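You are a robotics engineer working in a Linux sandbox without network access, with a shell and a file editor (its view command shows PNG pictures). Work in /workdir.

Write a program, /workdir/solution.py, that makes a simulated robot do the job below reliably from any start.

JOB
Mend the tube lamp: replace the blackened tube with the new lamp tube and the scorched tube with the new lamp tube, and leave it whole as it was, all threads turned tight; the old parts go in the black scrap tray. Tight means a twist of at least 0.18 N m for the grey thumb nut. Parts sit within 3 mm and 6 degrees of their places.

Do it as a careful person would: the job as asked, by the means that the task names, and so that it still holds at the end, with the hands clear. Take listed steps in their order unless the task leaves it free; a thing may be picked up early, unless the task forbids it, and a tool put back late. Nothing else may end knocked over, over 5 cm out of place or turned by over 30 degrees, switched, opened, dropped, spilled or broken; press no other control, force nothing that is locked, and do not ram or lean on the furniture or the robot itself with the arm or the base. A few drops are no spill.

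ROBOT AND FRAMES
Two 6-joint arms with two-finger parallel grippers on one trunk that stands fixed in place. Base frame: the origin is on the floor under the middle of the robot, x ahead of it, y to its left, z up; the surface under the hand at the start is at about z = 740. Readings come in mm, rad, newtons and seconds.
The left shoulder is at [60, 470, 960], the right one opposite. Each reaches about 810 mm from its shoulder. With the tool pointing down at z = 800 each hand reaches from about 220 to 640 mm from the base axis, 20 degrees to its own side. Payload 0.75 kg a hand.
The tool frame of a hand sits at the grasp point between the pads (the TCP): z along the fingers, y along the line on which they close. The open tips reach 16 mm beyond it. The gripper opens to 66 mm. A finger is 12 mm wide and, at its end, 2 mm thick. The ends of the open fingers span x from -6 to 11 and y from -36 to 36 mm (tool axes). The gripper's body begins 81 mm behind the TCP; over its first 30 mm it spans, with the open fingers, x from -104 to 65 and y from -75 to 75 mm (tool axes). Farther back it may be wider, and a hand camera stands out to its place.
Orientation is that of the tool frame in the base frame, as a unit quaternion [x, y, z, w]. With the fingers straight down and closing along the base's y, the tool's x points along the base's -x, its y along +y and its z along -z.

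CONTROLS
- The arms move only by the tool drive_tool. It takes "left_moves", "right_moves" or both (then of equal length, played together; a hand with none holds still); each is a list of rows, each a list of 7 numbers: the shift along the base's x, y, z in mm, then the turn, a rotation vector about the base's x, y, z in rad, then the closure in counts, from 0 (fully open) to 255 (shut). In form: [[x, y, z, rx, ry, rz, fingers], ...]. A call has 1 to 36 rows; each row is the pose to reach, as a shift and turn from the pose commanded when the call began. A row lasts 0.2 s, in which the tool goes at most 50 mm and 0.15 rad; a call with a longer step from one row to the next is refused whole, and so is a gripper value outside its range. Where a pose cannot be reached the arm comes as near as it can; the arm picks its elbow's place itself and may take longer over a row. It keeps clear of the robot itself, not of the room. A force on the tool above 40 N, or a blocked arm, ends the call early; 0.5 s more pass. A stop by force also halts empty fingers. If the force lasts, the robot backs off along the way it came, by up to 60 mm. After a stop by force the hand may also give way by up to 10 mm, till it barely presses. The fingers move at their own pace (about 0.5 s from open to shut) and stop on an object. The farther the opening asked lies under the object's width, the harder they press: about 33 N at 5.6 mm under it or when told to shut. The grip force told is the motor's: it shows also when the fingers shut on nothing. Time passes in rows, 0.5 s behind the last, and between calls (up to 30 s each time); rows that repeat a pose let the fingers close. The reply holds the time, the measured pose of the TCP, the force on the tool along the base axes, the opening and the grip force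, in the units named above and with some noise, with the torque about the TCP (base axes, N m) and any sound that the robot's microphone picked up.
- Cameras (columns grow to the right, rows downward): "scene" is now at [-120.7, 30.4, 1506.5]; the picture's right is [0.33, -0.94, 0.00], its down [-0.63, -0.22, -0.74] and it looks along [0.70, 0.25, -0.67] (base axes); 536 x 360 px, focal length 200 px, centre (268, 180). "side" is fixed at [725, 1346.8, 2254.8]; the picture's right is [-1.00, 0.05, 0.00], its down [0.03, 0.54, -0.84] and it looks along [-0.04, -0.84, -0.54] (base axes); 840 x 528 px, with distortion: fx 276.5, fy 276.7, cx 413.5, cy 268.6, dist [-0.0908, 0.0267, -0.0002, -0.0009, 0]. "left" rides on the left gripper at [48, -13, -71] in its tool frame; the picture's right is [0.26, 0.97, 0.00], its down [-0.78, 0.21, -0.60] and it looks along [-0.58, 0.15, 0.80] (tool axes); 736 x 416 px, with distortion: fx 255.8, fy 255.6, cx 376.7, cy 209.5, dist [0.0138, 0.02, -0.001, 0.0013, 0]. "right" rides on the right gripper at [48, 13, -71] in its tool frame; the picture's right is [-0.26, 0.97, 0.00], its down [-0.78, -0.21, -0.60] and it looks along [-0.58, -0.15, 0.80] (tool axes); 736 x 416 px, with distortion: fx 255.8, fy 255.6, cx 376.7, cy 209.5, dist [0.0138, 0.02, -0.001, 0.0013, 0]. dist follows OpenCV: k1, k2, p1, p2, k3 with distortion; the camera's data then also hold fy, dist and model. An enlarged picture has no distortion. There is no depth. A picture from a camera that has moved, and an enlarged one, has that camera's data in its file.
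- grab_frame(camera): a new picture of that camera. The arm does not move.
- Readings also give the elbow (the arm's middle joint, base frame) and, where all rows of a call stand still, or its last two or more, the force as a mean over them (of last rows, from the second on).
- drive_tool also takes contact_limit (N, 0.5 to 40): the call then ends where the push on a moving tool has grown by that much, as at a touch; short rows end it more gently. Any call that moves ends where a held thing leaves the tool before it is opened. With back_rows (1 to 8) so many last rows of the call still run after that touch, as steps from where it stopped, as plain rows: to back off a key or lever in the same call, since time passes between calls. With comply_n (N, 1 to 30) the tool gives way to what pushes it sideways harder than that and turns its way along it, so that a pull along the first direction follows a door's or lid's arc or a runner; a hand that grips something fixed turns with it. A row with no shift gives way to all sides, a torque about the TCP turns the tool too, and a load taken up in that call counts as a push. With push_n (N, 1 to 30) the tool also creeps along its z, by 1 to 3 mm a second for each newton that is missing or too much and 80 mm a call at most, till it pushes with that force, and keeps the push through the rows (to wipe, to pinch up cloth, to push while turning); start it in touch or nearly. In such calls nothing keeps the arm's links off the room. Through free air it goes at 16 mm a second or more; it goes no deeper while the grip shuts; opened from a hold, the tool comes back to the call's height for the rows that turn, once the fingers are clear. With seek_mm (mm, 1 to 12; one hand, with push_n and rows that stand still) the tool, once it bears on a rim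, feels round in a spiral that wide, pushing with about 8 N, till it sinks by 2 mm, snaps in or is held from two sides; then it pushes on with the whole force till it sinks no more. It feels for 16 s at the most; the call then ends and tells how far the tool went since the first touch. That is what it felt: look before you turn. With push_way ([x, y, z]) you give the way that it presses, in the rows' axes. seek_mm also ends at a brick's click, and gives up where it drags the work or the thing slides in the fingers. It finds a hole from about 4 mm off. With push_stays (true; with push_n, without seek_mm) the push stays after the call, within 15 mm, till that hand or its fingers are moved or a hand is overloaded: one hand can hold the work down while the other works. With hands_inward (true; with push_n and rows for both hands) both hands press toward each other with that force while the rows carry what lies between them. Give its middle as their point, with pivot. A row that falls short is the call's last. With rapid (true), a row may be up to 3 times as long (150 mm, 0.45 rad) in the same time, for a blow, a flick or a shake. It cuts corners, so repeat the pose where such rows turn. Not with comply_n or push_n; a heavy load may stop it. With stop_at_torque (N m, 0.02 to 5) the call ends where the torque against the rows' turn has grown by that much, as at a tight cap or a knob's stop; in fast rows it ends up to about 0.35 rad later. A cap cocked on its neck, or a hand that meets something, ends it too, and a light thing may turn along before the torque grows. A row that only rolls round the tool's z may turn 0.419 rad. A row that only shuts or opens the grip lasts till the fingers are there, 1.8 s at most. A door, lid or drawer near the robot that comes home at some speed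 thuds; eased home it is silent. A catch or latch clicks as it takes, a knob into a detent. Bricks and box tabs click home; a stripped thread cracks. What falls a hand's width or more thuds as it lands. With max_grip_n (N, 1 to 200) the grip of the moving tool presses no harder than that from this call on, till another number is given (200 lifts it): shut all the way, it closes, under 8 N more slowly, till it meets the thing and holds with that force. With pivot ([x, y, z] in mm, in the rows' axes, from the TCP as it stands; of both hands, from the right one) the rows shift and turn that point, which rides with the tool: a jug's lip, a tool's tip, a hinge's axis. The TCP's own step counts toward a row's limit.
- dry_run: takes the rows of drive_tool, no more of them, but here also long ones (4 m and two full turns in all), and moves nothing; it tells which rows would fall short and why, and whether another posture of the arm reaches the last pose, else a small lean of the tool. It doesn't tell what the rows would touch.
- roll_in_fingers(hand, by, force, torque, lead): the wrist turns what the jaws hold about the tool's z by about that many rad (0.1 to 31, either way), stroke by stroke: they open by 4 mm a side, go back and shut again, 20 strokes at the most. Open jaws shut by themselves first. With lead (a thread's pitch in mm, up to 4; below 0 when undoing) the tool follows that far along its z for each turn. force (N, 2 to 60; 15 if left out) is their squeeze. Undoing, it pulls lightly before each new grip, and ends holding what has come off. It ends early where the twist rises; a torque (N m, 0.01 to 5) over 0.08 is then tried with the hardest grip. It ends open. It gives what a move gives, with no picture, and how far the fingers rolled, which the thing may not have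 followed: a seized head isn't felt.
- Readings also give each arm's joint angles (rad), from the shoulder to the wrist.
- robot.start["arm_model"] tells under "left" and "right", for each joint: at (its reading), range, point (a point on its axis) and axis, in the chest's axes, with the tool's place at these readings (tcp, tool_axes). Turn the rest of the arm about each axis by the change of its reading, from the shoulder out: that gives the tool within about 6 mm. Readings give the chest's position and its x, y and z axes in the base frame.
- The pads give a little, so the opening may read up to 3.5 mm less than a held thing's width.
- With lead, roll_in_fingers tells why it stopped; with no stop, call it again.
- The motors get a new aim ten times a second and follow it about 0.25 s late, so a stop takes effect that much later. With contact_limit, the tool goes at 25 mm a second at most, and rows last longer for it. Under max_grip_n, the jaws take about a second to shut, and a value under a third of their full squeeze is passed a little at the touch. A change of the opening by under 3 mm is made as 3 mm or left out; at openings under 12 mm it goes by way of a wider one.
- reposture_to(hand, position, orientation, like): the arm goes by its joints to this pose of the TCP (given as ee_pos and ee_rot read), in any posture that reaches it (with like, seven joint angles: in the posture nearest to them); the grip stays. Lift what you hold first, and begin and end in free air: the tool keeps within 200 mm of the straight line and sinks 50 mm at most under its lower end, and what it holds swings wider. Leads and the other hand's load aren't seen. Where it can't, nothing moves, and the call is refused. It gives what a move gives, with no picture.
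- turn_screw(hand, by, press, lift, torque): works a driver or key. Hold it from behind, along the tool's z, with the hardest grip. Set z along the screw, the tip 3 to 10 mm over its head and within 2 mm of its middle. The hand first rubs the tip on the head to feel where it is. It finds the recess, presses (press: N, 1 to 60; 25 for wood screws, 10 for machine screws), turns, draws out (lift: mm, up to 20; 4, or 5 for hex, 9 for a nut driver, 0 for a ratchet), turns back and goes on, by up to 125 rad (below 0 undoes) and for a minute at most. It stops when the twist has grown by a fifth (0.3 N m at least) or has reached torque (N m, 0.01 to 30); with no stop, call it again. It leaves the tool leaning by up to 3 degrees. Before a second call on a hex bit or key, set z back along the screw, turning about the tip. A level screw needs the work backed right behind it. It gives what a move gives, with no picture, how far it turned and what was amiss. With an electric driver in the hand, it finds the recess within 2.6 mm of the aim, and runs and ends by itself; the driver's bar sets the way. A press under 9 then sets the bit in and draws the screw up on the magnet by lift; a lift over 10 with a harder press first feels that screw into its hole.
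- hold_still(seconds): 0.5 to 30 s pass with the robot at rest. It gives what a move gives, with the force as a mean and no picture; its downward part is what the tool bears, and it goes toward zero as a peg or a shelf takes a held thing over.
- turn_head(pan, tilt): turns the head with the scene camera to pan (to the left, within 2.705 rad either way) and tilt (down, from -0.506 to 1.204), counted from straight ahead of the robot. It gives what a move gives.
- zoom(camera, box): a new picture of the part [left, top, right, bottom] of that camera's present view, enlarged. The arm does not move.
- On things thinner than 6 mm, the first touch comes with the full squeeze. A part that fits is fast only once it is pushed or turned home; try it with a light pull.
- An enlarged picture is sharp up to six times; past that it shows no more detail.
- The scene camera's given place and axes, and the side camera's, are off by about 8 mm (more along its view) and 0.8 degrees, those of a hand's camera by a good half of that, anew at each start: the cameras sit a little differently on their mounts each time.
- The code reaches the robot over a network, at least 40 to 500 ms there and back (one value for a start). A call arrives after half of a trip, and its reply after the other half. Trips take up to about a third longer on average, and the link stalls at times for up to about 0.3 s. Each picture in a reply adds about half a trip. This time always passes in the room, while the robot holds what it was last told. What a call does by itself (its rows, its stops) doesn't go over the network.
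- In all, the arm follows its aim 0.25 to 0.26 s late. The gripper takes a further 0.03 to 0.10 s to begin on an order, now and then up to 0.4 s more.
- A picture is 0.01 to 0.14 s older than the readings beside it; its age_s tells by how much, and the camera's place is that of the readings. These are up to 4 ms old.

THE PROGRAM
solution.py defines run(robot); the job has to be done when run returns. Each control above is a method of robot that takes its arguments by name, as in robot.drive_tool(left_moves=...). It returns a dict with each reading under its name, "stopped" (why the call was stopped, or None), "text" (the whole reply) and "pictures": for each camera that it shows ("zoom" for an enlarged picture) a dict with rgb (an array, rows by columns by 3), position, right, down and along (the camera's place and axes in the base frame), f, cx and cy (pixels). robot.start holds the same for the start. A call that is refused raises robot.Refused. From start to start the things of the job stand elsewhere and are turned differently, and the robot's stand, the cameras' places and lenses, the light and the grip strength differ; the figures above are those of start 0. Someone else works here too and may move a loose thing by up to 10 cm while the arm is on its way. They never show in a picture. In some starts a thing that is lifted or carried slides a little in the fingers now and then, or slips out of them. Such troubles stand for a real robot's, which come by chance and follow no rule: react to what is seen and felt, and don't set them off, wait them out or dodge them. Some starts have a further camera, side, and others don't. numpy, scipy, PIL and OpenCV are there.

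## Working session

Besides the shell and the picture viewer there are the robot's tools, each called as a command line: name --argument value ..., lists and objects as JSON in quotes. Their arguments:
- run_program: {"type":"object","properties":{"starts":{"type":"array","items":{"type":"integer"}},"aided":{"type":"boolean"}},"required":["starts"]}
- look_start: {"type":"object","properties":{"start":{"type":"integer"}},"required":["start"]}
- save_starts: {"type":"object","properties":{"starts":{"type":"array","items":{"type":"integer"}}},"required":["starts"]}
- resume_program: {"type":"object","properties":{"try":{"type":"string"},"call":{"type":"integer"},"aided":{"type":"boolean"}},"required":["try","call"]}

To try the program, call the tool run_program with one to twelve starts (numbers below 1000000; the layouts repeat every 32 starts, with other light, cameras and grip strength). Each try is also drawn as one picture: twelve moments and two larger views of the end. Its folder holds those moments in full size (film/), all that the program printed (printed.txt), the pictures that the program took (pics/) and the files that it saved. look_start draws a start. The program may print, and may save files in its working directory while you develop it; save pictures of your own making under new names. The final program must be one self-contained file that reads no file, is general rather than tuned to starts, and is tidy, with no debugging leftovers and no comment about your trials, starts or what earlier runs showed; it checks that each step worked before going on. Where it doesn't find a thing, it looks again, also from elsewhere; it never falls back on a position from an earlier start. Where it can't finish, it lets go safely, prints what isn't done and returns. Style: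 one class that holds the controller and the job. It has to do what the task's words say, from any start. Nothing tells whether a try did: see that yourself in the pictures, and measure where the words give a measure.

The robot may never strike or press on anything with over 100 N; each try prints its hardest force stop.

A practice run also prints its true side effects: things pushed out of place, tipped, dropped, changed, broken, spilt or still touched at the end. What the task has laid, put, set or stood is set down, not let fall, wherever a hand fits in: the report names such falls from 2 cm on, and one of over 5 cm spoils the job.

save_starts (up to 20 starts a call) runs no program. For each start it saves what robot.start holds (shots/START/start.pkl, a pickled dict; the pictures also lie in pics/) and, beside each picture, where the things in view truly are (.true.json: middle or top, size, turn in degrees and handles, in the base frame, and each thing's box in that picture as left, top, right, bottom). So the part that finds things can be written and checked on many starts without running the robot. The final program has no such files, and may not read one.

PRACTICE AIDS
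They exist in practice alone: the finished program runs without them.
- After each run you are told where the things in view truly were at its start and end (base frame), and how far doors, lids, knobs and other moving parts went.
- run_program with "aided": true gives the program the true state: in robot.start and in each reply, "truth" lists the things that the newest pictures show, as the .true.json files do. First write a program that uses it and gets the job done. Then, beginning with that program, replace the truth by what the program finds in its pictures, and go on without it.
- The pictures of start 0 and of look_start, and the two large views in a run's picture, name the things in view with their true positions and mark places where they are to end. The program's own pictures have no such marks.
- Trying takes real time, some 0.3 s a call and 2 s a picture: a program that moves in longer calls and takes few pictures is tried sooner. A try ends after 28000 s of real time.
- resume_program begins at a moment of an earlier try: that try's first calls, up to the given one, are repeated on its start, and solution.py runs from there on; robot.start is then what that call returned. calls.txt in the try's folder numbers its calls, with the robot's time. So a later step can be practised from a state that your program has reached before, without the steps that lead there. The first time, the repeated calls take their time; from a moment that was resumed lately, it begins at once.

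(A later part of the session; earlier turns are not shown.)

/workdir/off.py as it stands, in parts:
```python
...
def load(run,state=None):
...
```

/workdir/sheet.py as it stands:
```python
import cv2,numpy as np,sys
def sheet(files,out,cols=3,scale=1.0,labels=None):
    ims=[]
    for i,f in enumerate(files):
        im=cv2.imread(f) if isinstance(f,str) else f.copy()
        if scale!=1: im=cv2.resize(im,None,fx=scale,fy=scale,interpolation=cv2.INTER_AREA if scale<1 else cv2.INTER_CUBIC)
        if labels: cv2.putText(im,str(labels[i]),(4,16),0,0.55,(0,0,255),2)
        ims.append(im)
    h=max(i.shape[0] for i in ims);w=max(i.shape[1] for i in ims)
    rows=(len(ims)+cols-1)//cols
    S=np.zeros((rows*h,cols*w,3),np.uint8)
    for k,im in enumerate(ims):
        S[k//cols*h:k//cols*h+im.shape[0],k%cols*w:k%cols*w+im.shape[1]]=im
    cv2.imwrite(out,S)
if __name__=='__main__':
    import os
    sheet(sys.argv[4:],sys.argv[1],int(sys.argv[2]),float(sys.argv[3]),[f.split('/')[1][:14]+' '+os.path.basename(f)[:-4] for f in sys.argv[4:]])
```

resume_program --try "runs/020_start3" --call 296 --aided true

```text
start 3: the program ran to its end; ended at 576 s after 34 calls; force stops 0; side effects: lamp dead2 is still touched; picture: runs/021_start3/film.png
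truly, at the start (base frame, mm): tube lamp middle [409.0, -81.0, 799.0], turned -96.0 degrees; lamp hood middle [376.0, -77.0, 851.0], turned -96.0 degrees; lamp tube middle [342.0, 474.0, 762.0], turned -80.0 degrees; lamp tube middle [353.0, 417.0, 762.0], turned -80.0 degrees; grey thumb nut middle [388.0, 44.0, 855.0], turned -96.0 degrees; grey thumb nut middle [364.0, -199.0, 855.0], turned -96.0 degrees; black scrap tray top [473.0, -378.0, 744.0], turned -75.0 degrees; black scrap tray middle [473.0, -378.0, 755.0], turned -75.0 degrees
truly, at the end (base frame, mm): tube lamp middle [421.0, -74.0, 799.0], turned -94.0 degrees; lamp reflector middle [520.0, 215.0, 784.0], turned -57.0 degrees; lamp hood middle [522.0, 220.0, 763.0], turned -56.0 degrees; lamp tube middle [342.0, 474.0, 762.0], turned -80.0 degrees; lamp tube middle [411.0, -48.0, 806.0], turned -94.0 degrees; lamp tube middle [353.0, 417.0, 762.0], turned -80.0 degrees; lamp tube middle [404.0, -148.0, 806.0], turned -94.0 degrees; grey thumb nut middle [615.0, 469.0, 747.0], turned -73.0 degrees; blackened tube middle [414.0, 1.0, 806.0], turned -94.0 degrees; scorched tube middle [407.0, -97.0, 805.0], turned -94.0 degrees; black scrap tray top [473.0, -378.0, 744.0], turned -75.0 degrees; black scrap tray middle [473.0, -378.0, 755.0], turned -75.0 degrees; blue tube tray middle [351.0, 446.0, 752.0], turned -80.0 degrees; tube lamp leaflet middle [776.0, 164.0, 873.0], turned -83.0 degrees
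9 p=[  0.01 -10.4    0.08] z=[ 0.    0.34 -0.94] F=[-4.5, -5.3, 1.1] T=[0.16, 0.0, 0.02] w=30.8 f=32.4
[308] push -6 t=550 p=[-1.23 -6.64  0.05] z=[ 0.    0.34 -0.94] F=[-4.5, -5.4, -0.1] T=[0.13, -0.07, 0.05] w=30.8 f=33.0
[309] push -3 t=552 p=[-1.29 -5.88 -0.39] z=[ 0.    0.34 -0.94] F=[-8.2, -6.6, 3.4] T=[-0.01, 0.03, -0.02] w=30.8 f=32.8
[310] push 0 t=553 p=[-1.14 -5.8  -0.31] z=[ 0.01  0.34 -0.94] F=[-12.4, -12.0, 7.0] T=[0.05, -0.17, -0.01] w=30.8 f=33.4
  TRUE tube lamp [ 0.11 36.41 58.04] [264.0, 235.0, 119.0] -96.0 0 [740.0, 859.0]
  TRUE scorched tube [24.05 18.77 65.  ] [32.0, 20.0, 153.0] -96.0 90 [796.0, 817.0]
[312] push 2 t=555 p=[-1.28 -5.43 -0.15] z=[ 0.    0.33 -0.94] F=[-15.3, -13.0, 8.4] T=[0.03, -0.05, -0.09] w=30.8 f=32.7
[313] push 4 t=557 p=[-2.56 -3.25 -0.74] z=[ 0.01  0.33 -0.94] F=[-10.3, -8.7, 6.5] T=[-0.15, 0.13, -0.14] w=30.8 f=32.5
[314] push 6 t=559 p=[-2.59 -2.47 -0.39] z=[ 0.01  0.33 -0.94] F=[-14.8, -13.2, 7.2] T=[-0.08, -0.12, -0.05] w=30.8 f=33.2
[315] push 8 t=561 p=[-3.83 -1.1  -0.46] z=[ 0.01  0.33 -0.94] F=[-14.1, -11.5, 6.8] T=[0.04, -0.15, 0.03] w=30.8 f=33.1
  TRUE tube lamp [-3.28 40.08 58.05] [264.0, 235.0, 119.0] -95.0 0 [740.0, 859.0]
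  TRUE scorched tube [21.55 23.53 65.01] [32.0, 20.0, 153.0] -95.0 90 [795.0, 816.0]
[317] push 10 t=563 p=[-4.38  0.42 -0.64] z=[ 0.01  0.33 -0.94] F=[-13.8, -10.9, 6.5] T=[-0.12, -0.03, -0.04] w=30.8 f=33.1
[318] push 12 t=565 p=[-4.71  5.52 -0.69] z=[-0.    0.33 -0.94] F=[-10.3, -7.7, 4.3] T=[-0.03, 0.04, -0.01] w=30.8 f=33.0
[319] push 14 t=567 p=[-4.69  5.43 -0.72] z=[-0.    0.33 -0.94] F=[-9.6, -6.5, 5.7] T=[-0.21, 0.08, -0.07] w=30.8 f=33.1
[320] push 16 t=569 p=[-4.84  5.95 -0.79] z=[-0.    0.33 -0.94] F=[-14.5, -11.2, 7.1] T=[-0.05, -0.04, -0.01] w=30.8 f=33.2
  TRUE tube lamp [-4.48 41.97 58.05] [264.0, 235.0, 119.0] -95.0 0 [740.0, 859.0]
  TRUE scorched tube [20.83 30.5  64.03] [32.0, 20.0, 153.0] -95.0 91 [794.0, 816.0]
[322] push 19 t=571 p=[-6.36  8.53 -0.8 ] z=[-0.01  0.33 -0.94] F=[-15.3, -11.5, 7.1] T=[0.04, -0.05, 0.01] w=30.8 f=33.0
[323] push 22 t=574 p=[-7.41 10.94 -1.02] z=[-0.    0.33 -0.94] F=[-14.9, -11.3, 5.4] T=[0.03, -0.05, 0.05] w=30.8 f=33.3
[324] push 26 t=576 p=[-8.27 12.37 -0.93] z=[-0.01  0.33 -0.94] F=[-15.2, -9.5, 5.0] T=[0.1, 0.15, 0.0] w=30.8 f=33.5
  TRUE tube lamp [-7.19 48.73 58.07] [264.0, 235.0, 119.0] -94.0 0 [740.0, 859.0]
  TRUE scorched tube [17.12 37.15 64.04] [32.0, 20.0, 153.0] -94.0 91 [793.0, 816.0]
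CHECKPOINT end 325 575.8
```

```bash
cd /workdir && head -5 runs/021_start3/printed.txt | cut -c1-150; grep -n "30[0-9]\|31[0-9]" runs/021_start3/calls.txt | tail -22 | cut -d: -f2 | tr '\n' ';'; cat > /tmp/c.py <<'E'
from off import *
V,S=load('021_start3')
L=V[:6]+V[-3:-1]+load('020_start3')[0][3:4]
sheet([v.picture['rgb'][...,::-1] for v in L],'v/a.png',3,.87,[f'{v.n} {v.tag}' for v in L])
E
./py /tmp/c.py
```

```text
[306] push -14 t=547 p=[  0.03 -13.59   0.01] z=[-0.    0.34 -0.94] F=[-3.9, -4.6, 1.1] T=[0.11, -0.08, 0.08] w=30.8 f=32.4
[307] push -10 t=549 p=[  0.01 -10.4    0.08] z=[ 0.    0.34 -0.94] F=[-4.5, -5.3, 1.1] T=[0.16, 0.0, 0.02] w=30.8 f=32.4
[308] push -6 t=550 p=[-1.23 -6.64  0.05] z=[ 0.    0.34 -0.94] F=[-4.5, -5.4, -0.1] T=[0.13, -0.07, 0.05] w=30.8 f=33.0
[309] push -3 t=552 p=[-1.29 -5.88 -0.39] z=[ 0.    0.34 -0.94] F=[-8.2, -6.6, 3.4] T=[-0.01, 0.03, -0.02] w=30.8 f=32.8
[310] push 0 t=553 p=[-1.14 -5.8  -0.31] z=[ 0.01  0.34 -0.94] F=[-12.4, -12.0, 7.0] T=[0.05, -0.17, -0.01] w=30.8 f=33.4
137 318.4 s drive_tool;138 318.6 s grab_frame;300 535.2 s zoom;301 536.6 s drive_tool;302 536.8 s zoom;303 538.4 s drive_tool;304 538.6 s grab_frame;305 538.8 s zoom;306 540.4 s drive_tool;307 541.7 s drive_tool;308 543.0 s drive_tool;309 544.3 s drive_tool;310 545.6 s drive_tool;311 547.1 s drive_tool;312 548.6 s drive_tool;313 550.1 s drive_tool;314 551.6 s drive_tool;315 553.3 s drive_tool;316 553.5 s grab_frame;317 555.3 s drive_tool;318 557.2 s drive_tool;319 559.1 s drive_tool;
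```

View /workdir/v/a.png

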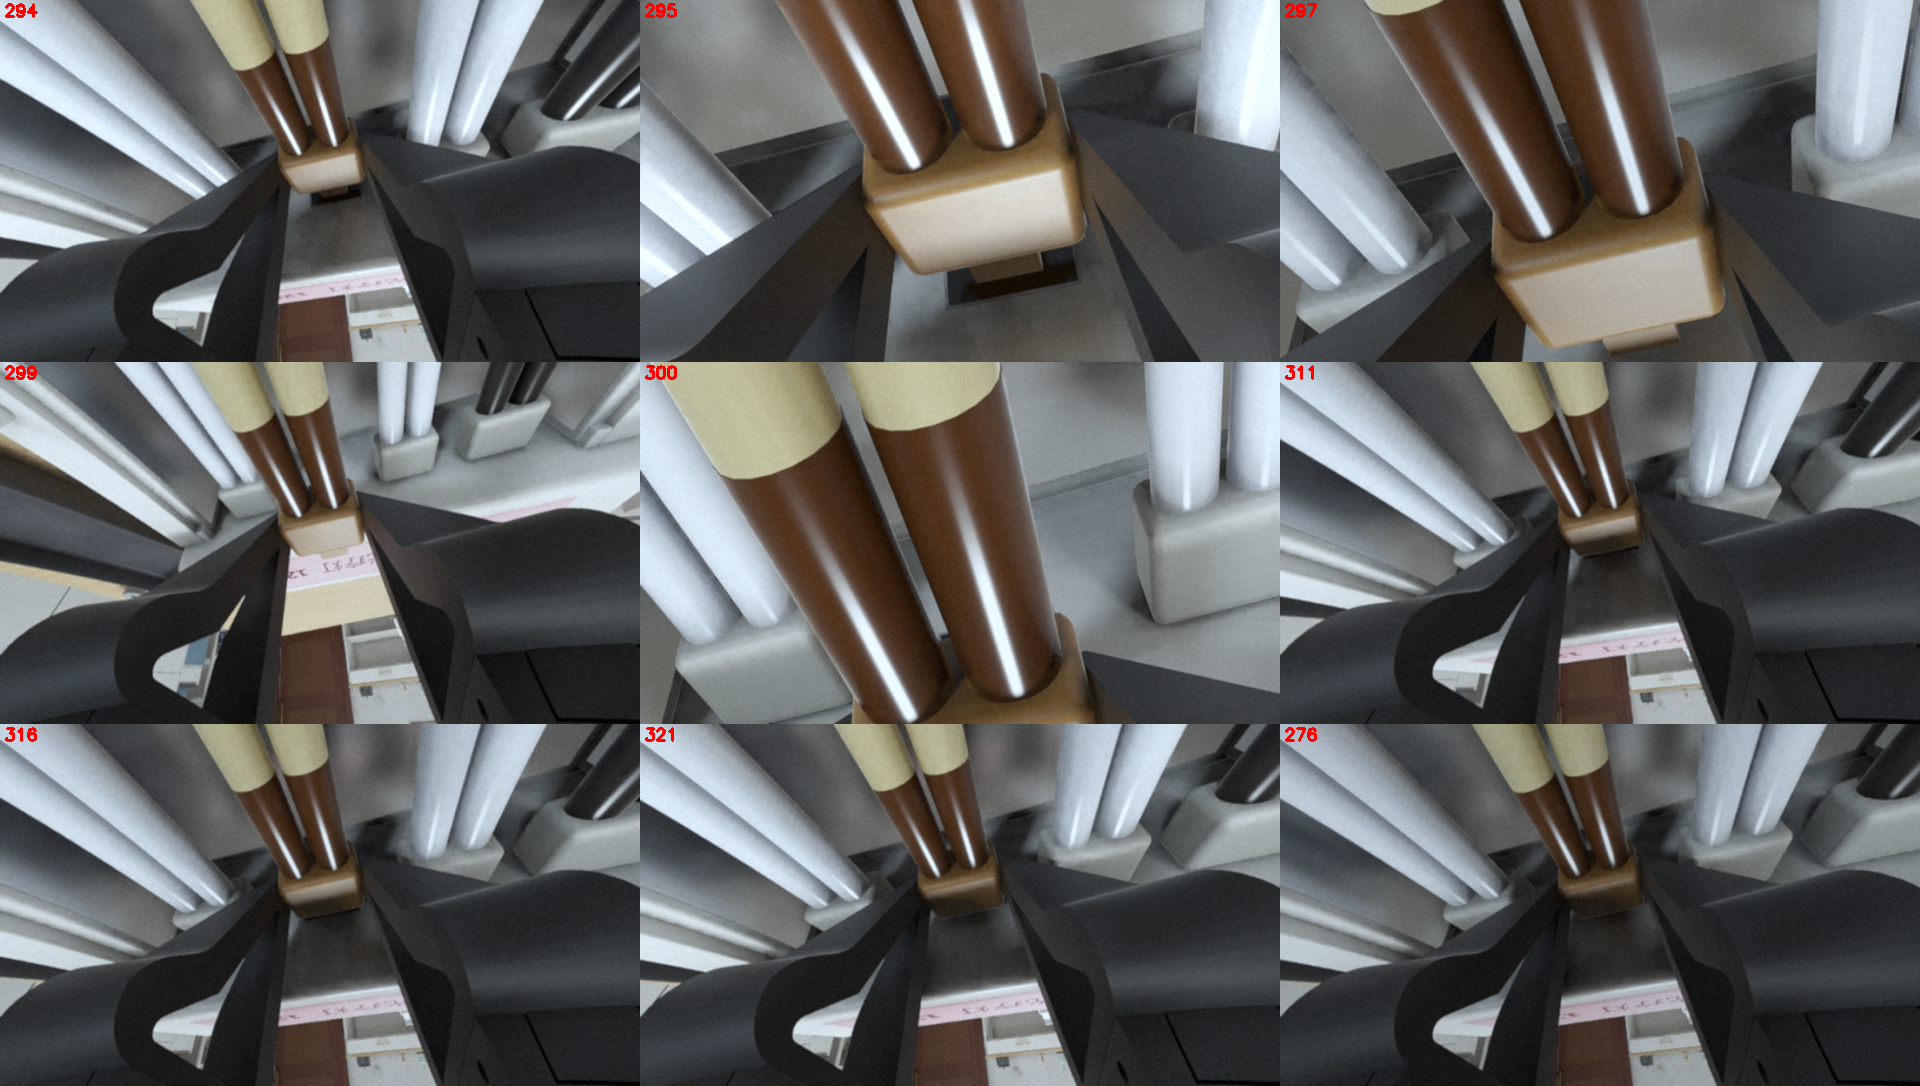

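```bash
cd /workdir && ls && wc -l src/* dev/* && cat mk.sh py
```

```text
__pycache__
dev
fit.py
geo.py
kin.py
kin_data.pkl
lib.py
mdl.py
mk.sh
off.py
pics
py
rep.py
runs
sheet.py
shots
solution.py
src
start0
summ.py
t1.py
t2.py
t3.py
t4.py
trk.py
truth.py
v
  152 src/a_geo.py
  259 src/b_vision.py
  134 src/c_models.py
  280 src/d_ctl.py
  186 src/e_job.py
   73 dev/devlib.py
   15 dev/e1.py
   19 dev/e2.py
   23 dev/e3.py
   41 dev/e4.py
   36 dev/e5.py
   36 dev/e6.py
   30 dev/e7.py
   16 dev/kin_part.py
   61 dev/lib0.py
   19 dev/x1.py
   13 dev/x2.py
   30 dev/x3.py
   16 dev/x4.py
   14 dev/x5.py
 1453 total
#!/bin/bash
# usage: mk.sh dev/xN.py [state.pkl] -> solution.py with dev tail
cat src/[a-y]_*.py dev/devlib.py > lib.py; cp lib.py solution.py
if [ -n "$2" ]; then python3 -c "
import base64,zlib,sys; print('STATE=%r'%base64.b64encode(zlib.compress(open('$2','rb').read())))" >> solution.py; fi
cat $1 >> solution.py; python3 -m py_compile solution.py
#!/bin/bash
PYTHONPATH=/workdir:$PYTHONPATH exec python3 "$@"
```

```bash
cd /workdir && cat src/a_geo.py src/b_vision.py
```

```text
"""Mend the tube lamp. Lengths are in mm, angles in rad unless a name says degrees."""
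from types import SimpleNamespace as Record

import cv2
import numpy as np
from scipy.optimize import least_squares
from scipy.spatial.transform import Rotation

X, Y, Z = np.eye(3)
TABLE = 740.0


# ---------------------------------------------------------------- geometry

def shift(x=0.0, y=0.0, z=0.0):
    pose = np.eye(4)
    pose[:3, 3] = x, y, z
    return pose


def rotation(vector):
    pose = np.eye(4)
    pose[:3, :3] = cv2.Rodrigues(np.array(vector, float))[0]
    return pose


def turn(axis, degrees):
    return rotation(axis * np.radians(degrees))


def about(point, pose):
    """The motion `pose`, made about a point."""
    return shift(*point) @ pose @ shift(*-np.asarray(point, float))


def inverse(pose):
    result = np.eye(4)
    result[:3, :3] = pose[:3, :3].T
    result[:3, 3] = -pose[:3, :3].T @ pose[:3, 3]
    return result


def apply(pose, points):
    return np.asarray(points, float) @ pose[:3, :3].T + pose[:3, 3]


def rotvec(pose):
    return Rotation.from_matrix(pose[:3, :3]).as_rotvec()


def difference(goal, pose):
    """Shift and turn, in the common frame, that lead from pose to goal."""
    return np.r_[goal[:3, 3] - pose[:3, 3], rotvec(goal @ inverse(pose))]


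def norm(vector):
    return float(np.linalg.norm(vector))


def unit(vectors):
    return vectors / (np.linalg.norm(vectors, axis=-1, keepdims=True) + 1e-12)


def wrap(degrees):
    return (degrees + 180) % 360 - 180


def yaw_of(pose):
    return np.degrees(np.arctan2(pose[1, 0], pose[0, 0]))


def on_table(x, y, yaw):
    return shift(x, y, TABLE) @ turn(Z, yaw)


def levelled(pose):
    return shift(*pose[:3, 3]) @ turn(Z, yaw_of(pose))


def hand(point, heading, lean=0.0):
    """Tool pose, fingers down; the camera looks, and the fingers lean, toward the heading."""
    return shift(*point) @ turn(Z, heading) @ turn(Y, 180 - lean)


def pinch(point, heading, lean=0.0):
    """Tool pose with the pads' middle over a point and the lowest fingertip at its height."""
    pose = hand([0, 0, 0], heading, lean)
    pad, low = apply(pose, [3, 0, 9]), apply(pose, [[0, 0, 16], [9.6, 0, 16]])[:, 2].min()
    return shift(*(np.asarray(point) - [pad[0], pad[1], low])) @ pose


def ease(count):
    return (1 - np.cos(np.pi * np.arange(1, count + 1) / count)) / 2


# ---------------------------------------------------------------- the arms

UPPER, OFFSET, FOREARM, WRIST = 300.0, 59.7, 300.0, 199.7
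JOINTS = [0, 1, 3, 4, 5, 6]
JOINT_LOW = np.array([-2.6, -1.4, 0.40, -1.9, 0.25, -2.97])
JOINT_HIGH = np.array([2.6, 1.17, 2.90, 1.9, 2.13, 2.97])


def chain(arm, q):
    """The frames of the six joints and of the tool."""
    frames = [shift(*arm.shoulder) @ rotation(arm.sign * q[0] * Z)]
    for step, axis, angle in ((shift(), Y, q[1]), (shift(OFFSET, 0, UPPER), Y, q[2]),
                              (shift(z=FOREARM), arm.sign * Z, q[3]), (shift(), Y, q[4]),
                              (shift(), arm.sign * Z, q[5]), (shift(z=WRIST), Z, 0.0)):
        frames.append(frames[-1] @ step @ rotation(axis * angle))
    return frames


def forward(arm, q):
    return chain(arm, q)[-1]


def jacobian(arm, q):
    frames = chain(arm, q)
    roll = arm.sign * Z
    axes = [f[:3, :3] @ a for f, a in zip(frames, (roll, Y, Y, roll, Y, roll))]
    return np.array([np.r_[np.cross(a, frames[-1][:3, 3] - f[:3, 3]), a]
                     for f, a in zip(frames, axes)]).T


def solve(arm, pose):
    """Joint angles for a tool pose, or for a stack of poses; one too far away gives a straight elbow."""
    wrist = pose[..., :3, 3] - WRIST * pose[..., :3, 2] - arm.shoulder
    azimuth = np.arctan2(wrist[..., 1], wrist[..., 0])
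    upper, kink = np.hypot(OFFSET, UPPER), np.arctan2(OFFSET, UPPER)
    elbow = np.arccos(np.clip(((wrist ** 2).sum(-1) - upper ** 2 - FOREARM ** 2) / (2 * upper * FOREARM), -1, 1))
    lift = (np.arctan2(np.hypot(wrist[..., 0], wrist[..., 1]), wrist[..., 2])
            - np.arctan2(FOREARM * np.sin(elbow), upper + FOREARM * np.cos(elbow)))
    forearm = Rotation.from_euler("ZY", np.stack([azimuth, lift + elbow], -1)).as_matrix()
    m = np.moveaxis(forearm.swapaxes(-1, -2) @ pose[..., :3, :3], (-2, -1), (0, 1))
    return np.stack([arm.sign * azimuth, lift - kink, elbow + kink, arm.sign * np.arctan2(m[1, 2], m[0, 2]),
                     np.arccos(np.clip(m[2, 2], -1, 1)), arm.sign * np.arctan2(m[2, 1], -m[2, 0])], -1)


def gravity(q):
    """Levers of the arm's own weight at each joint, in m."""
    fore = np.sin(q[1] + q[2])
    grip = fore * np.cos(q[4]) + np.cos(q[1] + q[2]) * np.sin(q[4]) * np.cos(q[3])
    elbow = 0.3 * fore + 0.07 * grip
    return np.array([0, 0.3 * np.sin(q[1]) + 0.06 * np.cos(q[1]) + elbow * 0.7, elbow,
                     0.3 * fore * np.sin(q[4]) * np.sin(q[3]), 0.3 * grip, 0])


MAP_LOW, MAP_HIGH, MAP_CELL = np.array([150.0, -750.0]), np.array([900.0, 950.0]), 5.0
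MAP_POINTS = np.dstack([*np.meshgrid(*(np.arange(a, b, MAP_CELL) for a, b in zip(MAP_LOW, MAP_HIGH))),
                        np.full(((MAP_HIGH - MAP_LOW) / MAP_CELL).astype(int)[::-1], TABLE)])


# ---------------------------------------------------------------- edge models and pictures

def edge(points, along, faces, radius=0.0, kind="edge"):
    """Samples of one edge. kind: edge, seam (a dark line) or outline (of a cylinder)."""
    points = np.array(points, float)
    spread = lambda value: np.broadcast_to(np.array(value, float), points.shape)
    fill = lambda value: np.full(len(points), value)
    return dict(points=points, along=spread(along), face1=spread(faces[0]), face2=spread(faces[-1]),
                radius=fill(float(radius)), seam=fill(kind == "seam"), outline=fill(kind == "outline"),
                pitch=fill(np.linalg.norm(np.diff(points, axis=0), axis=1).mean()))


def line(start, end, faces, count, **options):
    start, end = np.array(start, float), np.array(end, float)
    steps = (np.arange(count)[:, None] + 0.5) / count
    return edge(start + steps * (end - start), unit(end - start), faces, **options)


def ring(centre, radius, count, faces=(Z,)):
    angles = np.arange(count) * 2 * np.pi / count
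    radial = np.c_[np.cos(angles), np.sin(angles), 0 * angles]
    return edge(centre + radius * radial, np.cross(Z, radial), [radial if f is None else f for f in faces])


def model(edges, solids=(), centre=(0, 0, 0)):
    fields = {key: np.concatenate([e[key] for e in edges]) for key in edges[0]}
    return Record(solids=[np.array(s, float) for s in solids], centre=np.array(centre, float), **fields)


def hidden(points, eye, solids):
    sight = eye - points
    sight[abs(sight) < 1e-6] = 1e-6
    length = np.linalg.norm(sight, axis=1)
    result = np.zeros(len(points), bool)
    for low, high in solids:
        a, b = (low + 0.7 - points) / sight, (high - 0.7 - points) / sight
        enter, leave = np.minimum(a, b).max(1), np.maximum(a, b).min(1)
        result |= (leave > np.maximum(enter, 0)) & (enter < 1) & (leave * length > 1.5)
    return result


def seen_from(shape, eye):
    """The model's edge points as they appear from an eye, and which of them show."""
    sight = unit(eye - shape.points)
    a, b = (sight * shape.face1).sum(1), (sight * shape.face2).sum(1)
    outward = unit(np.cross(sight, shape.along))
    outward *= np.where(((shape.face1 + shape.face2) * outward).sum(1) < 0, -1, 1)[:, None]
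    shows = np.where(shape.radius != 0, (np.minimum(a, b) < 0.1) & (np.maximum(a, b) > -0.1),
                     np.maximum(a, b) > 0.08) | shape.outline
    points = shape.points + outward * shape.radius[:, None]
    return points, shows & ~hidden(points, eye, shape.solids)


def make_view(picture, pose):
    image = cv2.GaussianBlur(picture["rgb"].astype(np.float32), (0, 0), 0.8)
    return Record(pose=pose, image=image, size=np.array(image.shape[1::-1]), maps=None,
                  focal=np.array([picture["f"], picture.get("fy", picture["f"])], float),
                  centre=np.array([picture["cx"], picture["cy"]]) - 0.5,
                  lens=np.array(picture.get("dist", np.zeros(5)), float),
                  blocked=np.zeros(image.shape[:2], np.uint8))


def pixels(view, points):
    local = apply(inverse(view.pose), points)
    depth = np.maximum(local[..., 2], 2.0)
    x, y, k = local[..., 0] / depth, local[..., 1] / depth, view.lens
    r = np.minimum(x * x + y * y, 4)
    scale = 1 + r * (k[0] + r * k[1])
    return np.stack([x * scale + 2 * k[2] * x * y + k[3] * (r + 2 * x * x),
                     y * scale + k[2] * (r + 2 * y * y) + 2 * k[3] * x * y], -1) * view.focal + view.centre


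def in_picture(view, spots, margin=4):
    return ((spots > margin) & (spots < view.size - 1 - margin)).all(-1)


def is_clear(view, spots):
    cells = np.clip(spots, 0, view.size - 1).astype(int)
    return in_picture(view, spots) & (view.blocked[cells[..., 1], cells[..., 0]] == 0)


def block(view, points):
    """Mark what the convex hull of the points covers in a view."""
    spots = np.clip(pixels(view, points), -20000, 20000)
    cv2.fillConvexPoly(view.blocked, cv2.convexHull(spots.astype(np.int32)), 1)


def project(view, shape, pose):
    points, shows = seen_from(shape, apply(inverse(pose), view.pose[:3, 3]))
    world = apply(pose, points)
    depth = apply(inverse(view.pose), world)[:, 2]
    spots = pixels(view, world)
    tangent = pixels(view, world + shape.along @ pose[:3, :3].T) - spots
    length = np.linalg.norm(tangent, axis=1)
    shows &= (depth > 20) & (length * depth > 0.2 * view.focal[0]) & in_picture(view, spots)
    index = np.flatnonzero(shows)
    return Record(index=index, points=points[index], spots=spots[index], seam=shape.seam[index],
                  normal=unit(tangent[index])[:, ::-1] * [-1, 1], clear=is_clear(view, spots[index]),
                  weight=np.minimum(1, length * shape.pitch / 5)[index])


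def find_edges(view, samples, reach):
    """The four strongest edges across each sample: their places along its normal, and a belief in each."""
    steps = np.arange(-reach - 2, reach + 3)
    grid = (samples.spots[:, None] + steps[:, None] * samples.normal[:, None]).astype(np.float32)
    side = (samples.normal[:, None, ::-1] * [1, -1]).astype(np.float32)
    profile = sum(cv2.remap(view.image, grid + k * side, None, cv2.INTER_LINEAR, borderMode=cv2.BORDER_REPLICATE)
                  for k in (-3, -1.5, 0, 1.5, 3)) / 5
    blocked = cv2.remap(view.blocked, grid, None, cv2.INTER_NEAREST, borderValue=1)[:, 2:-2]
    grey = np.pad(profile.mean(2), ((0, 0), (1, 1)), "edge")
    strength = np.where(samples.seam[:, None], np.minimum(grey[:, 4:], grey[:, :-4]) - grey[:, 2:-2],
                        np.linalg.norm(profile[:, 2:] - profile[:, :-2], axis=2) / 2)
    a, b, c = strength[:, :-2], strength[:, 1:-1], strength[:, 2:]
    peaks = np.where((b >= a) & (b > c) & (b > 2) & (blocked == 0), b, 0) * samples.clear[:, None]
    places = steps[2:-2] + 0.5 * (a - c) / np.minimum(a - 2 * b + c, -1e-6)
    best = np.argsort(-peaks, axis=1)[:, :4]
    peaks = np.take_along_axis(peaks, best, 1)
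    samples.found = (samples.spots * samples.normal).sum(1)[:, None] + np.take_along_axis(places, best, 1)
    samples.belief = peaks / (peaks + 5)


def track(views, shape, guess, doubt, reaches=(14, 7, 4, 3)):
    """Fit a model's pose to the edges in the views. doubt: mm and degrees along the model's axes."""
    prior = np.diag(1 / np.r_[doubt[:3], np.radians(doubt[3:])] ** 2)
    x, pose = np.zeros(6), guess
    for reach in reaches:
        used = [(view, project(view, shape, pose)) for view in views]
        used = [(view, s) for view, s in used if s.clear.sum() > 3]
        if not used:
            return Record(pose=guess, score=0.0, share=0.0, support=0.0, used=[], spread=np.array(doubt))
        for view, s in used:
            find_edges(view, s, reach)
        for blur in np.geomspace(reach * 0.6, max(reach * 0.22, 0.7), 5):
            matrix, pull = prior.copy(), -prior @ x
            for view, s in used:
                probes = s.points + np.vstack([np.zeros(3), 0.1 * np.eye(3)])[:, None]
                across = (pixels(view, apply(pose, probes)) * s.normal).sum(2)
                slope = (across[1:] - across[0]).T / 0.1
                s.rows = np.c_[slope, np.cross(s.points - shape.centre, slope)]
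                s.miss = s.found - across[0][:, None]
                match = s.belief * np.exp(-0.5 * (s.miss / blur) ** 2)
                s.match = match / (match.sum(1)[:, None] + 0.15)
                weight = 0.3 * s.weight / blur ** 2
                matrix += s.rows.T @ (s.rows * (weight * s.match.sum(1))[:, None])
                pull += s.rows.T @ (weight * (s.match * s.miss).sum(1))
            x = x + np.linalg.solve(matrix, pull)
            pose = guess @ about(shape.centre, shift(*x[:3]) @ rotation(x[3:]))
    weight = np.concatenate([s.weight * s.clear for _, s in used])
    match = np.concatenate([s.match.max(1) for _, s in used])
    support = weight @ (match > 0.5)
    return Record(pose=pose, score=weight @ (1.5 * match - 0.5) - 0.5 * x @ prior @ x, used=used,
                  share=support / weight.sum(), support=support,
                  spread=np.sqrt(np.diag(np.linalg.inv(matrix))) * [1, 1, 1, 57.3, 57.3, 57.3])


def edge_maps(image, blocked, blur):
    """For eight directions, how much of an edge with that normal lies near each pixel."""
    gx, gy = cv2.Sobel(image, -1, 1, 0) / 8, cv2.Sobel(image, -1, 0, 1) / 8
    total = np.sqrt((gx ** 2 + gy ** 2).sum(2))
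    maps = []
    for angle in np.arange(8) * np.pi / 8:
        part = np.linalg.norm(gx * np.float32(np.cos(angle)) + gy * np.float32(np.sin(angle)), axis=2)
        part = np.where((part > 0.93 * total) & (blocked == 0), part / (part + 6), 0).astype(np.float32)
        maps.append(cv2.GaussianBlur(cv2.dilate(part, np.ones((3, 3))), (0, 0), blur))
    return np.array(maps)


def direction_bins(normals):
    return np.round(np.arctan2(normals[:, 1], normals[:, 0]) / np.pi * 8).astype(int) % 8


def peaks_of(score, count, apart=9):
    rows, columns = np.nonzero(score == cv2.dilate(score, np.ones((apart, apart))))
    order = np.argsort(-score[rows, columns])[:count]
    return list(zip(rows[order], columns[order]))


def locate(view, shape, guess, doubt, reach=30):
    """Like track, but first slides the model over the picture by up to `reach` pixels."""
    if view.maps is None:
        view.maps = np.pad(edge_maps(view.image, view.blocked, 2), ((0, 0), (100, 100), (100, 100)))
    starts = [guess]
    depth = apply(inverse(view.pose) @ guess, shape.centre)[2]
    for nearer in (0, -1, 1):
        base = shift(*unit(apply(guess, shape.centre) - view.pose[:3, 3]) * nearer * min(doubt[:3])) @ guess
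        s = project(view, shape, base)
        score = np.zeros((2 * reach + 1, 2 * reach + 1), np.float32)
        for (u, v), k, weight in zip(s.spots.astype(int) + 100, direction_bins(s.normal), s.weight):
            score += weight * view.maps[k, v - reach:v + reach + 1, u - reach:u + reach + 1]
        for v, u in peaks_of(score, 3):
            slide = np.array([u - reach, v - reach, 0]) * depth / view.focal[0]
            starts.append(shift(*view.pose[:3, :3] @ slide) @ base)
    best = max((track([view], shape, start, doubt, (8, 4, 3)) for start in starts), key=lambda fit: fit.score)
    return max(best, track([view], shape, best.pose, doubt), key=lambda fit: fit.score)


def top_view(view, height, low, high, cell):
    """The view laid on a level plane: the picture, and where it shows nothing."""
    xs, ys = np.meshgrid(np.arange(low[0], high[0], cell), np.arange(low[1], high[1], cell))
    points = np.dstack([xs, ys, np.full(xs.shape, height)])
    spots = pixels(view, points)
    steep = unit(view.pose[:3, 3] - points)[..., 2] > 0.5
    shown = is_clear(view, spots) & steep & (apply(inverse(view.pose), points)[..., 2] > 20)
    return cv2.remap(view.image, spots.astype(np.float32), None, cv2.INTER_LINEAR), (~shown).astype(np.uint8)


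def search(view, shape, low, high, yaws, cell=2.0, count=4, blur=1.5):
    """Places where a model might stand on the table, from a view laid on the plane of its top."""
    level = shape.centre[2]
    points, shows = seen_from(shape, shape.centre + 2000 * Z)
    shows &= (abs(points[:, 2] - level) < 10) & (abs(shape.along[:, 2]) < 0.5)
    margin = int(np.linalg.norm(points[shows, :2], axis=1).max() / cell) + 2
    image, blind = top_view(view, TABLE + level, np.array(low) - margin * cell, np.array(high) + margin * cell, cell)
    blind = cv2.dilate(blind, np.ones((3, 3)))
    maps = np.where(blind, np.float32(0.08), edge_maps(image, blind, blur))
    height, width = np.array(blind.shape) - 2 * margin
    scores = np.zeros((len(yaws), height, width), np.float32)
    for score, yaw in zip(scores, yaws):
        spots = np.round(apply(turn(Z, yaw), points[shows])[:, :2] / cell).astype(int) + margin
        bins = direction_bins(apply(turn(Z, yaw + 90), shape.along[shows]))
        for (u, v), k, pitch in zip(spots, bins, shape.pitch[shows]):
            score += np.float32(pitch) * maps[k, v:v + height, u:u + width]
    return [on_table(low[0] + u * cell, low[1] + v * cell, yaws[scores[:, v, u].argmax()])
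            for v, u in peaks_of(scores.max(0), count, 5)]


def corners(low, high):
    return np.array([[x, y, z] for x in (low[0], high[0]) for y in (low[1], high[1]) for z in (low[2], high[2])], float)


def tint(colours):
    """Redness and yellowness, whatever the brightness."""
    return -np.diff(np.log(np.asarray(colours) + 8), axis=-1)


def bare_table(views, lamp):
    """The map's cells in which one camera's views show the colour that the table has beside the lamp."""
    rear = apply(lamp, [[s * 115, y, FLANGE] for s in SIDES for y in (105, 120, 135)])
    white = np.median(tint(np.concatenate([sample(view, rear) for view in views])), axis=0)
    tints, shown = [], []
    for view in views:
        view = Record(**{**vars(view), "blocked": view.blocked.copy()})
        block(view, apply(lamp, corners(*LAMP_BOX)))
        image, blind = top_view(view, TABLE, MAP_LOW, MAP_HIGH, MAP_CELL)
        tints.append(tint(image) - white)
        shown.append((blind == 0) & (image.mean(2) > 45))
    tints, shown = np.array(tints), np.array(shown)
    beside = np.linalg.norm(MAP_POINTS - lamp[:3, 3], axis=2) < 250
    wood = np.median(tints[shown & beside & (MAP_POINTS[..., 0] > 300)], axis=0)
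    along, aside = tints @ wood / (wood @ wood), tints @ [wood[1], -wood[0]] / (wood @ wood)
    return (shown & (along > 0.65) & (abs(aside) < 0.35 * along)).sum(0), shown.sum(0), along, shown


def sample(view, points):
    spots = pixels(view, points)
    cells = spots[is_clear(view, spots)].round().astype(int)
    return view.image[cells[:, 1], cells[:, 0]]
```

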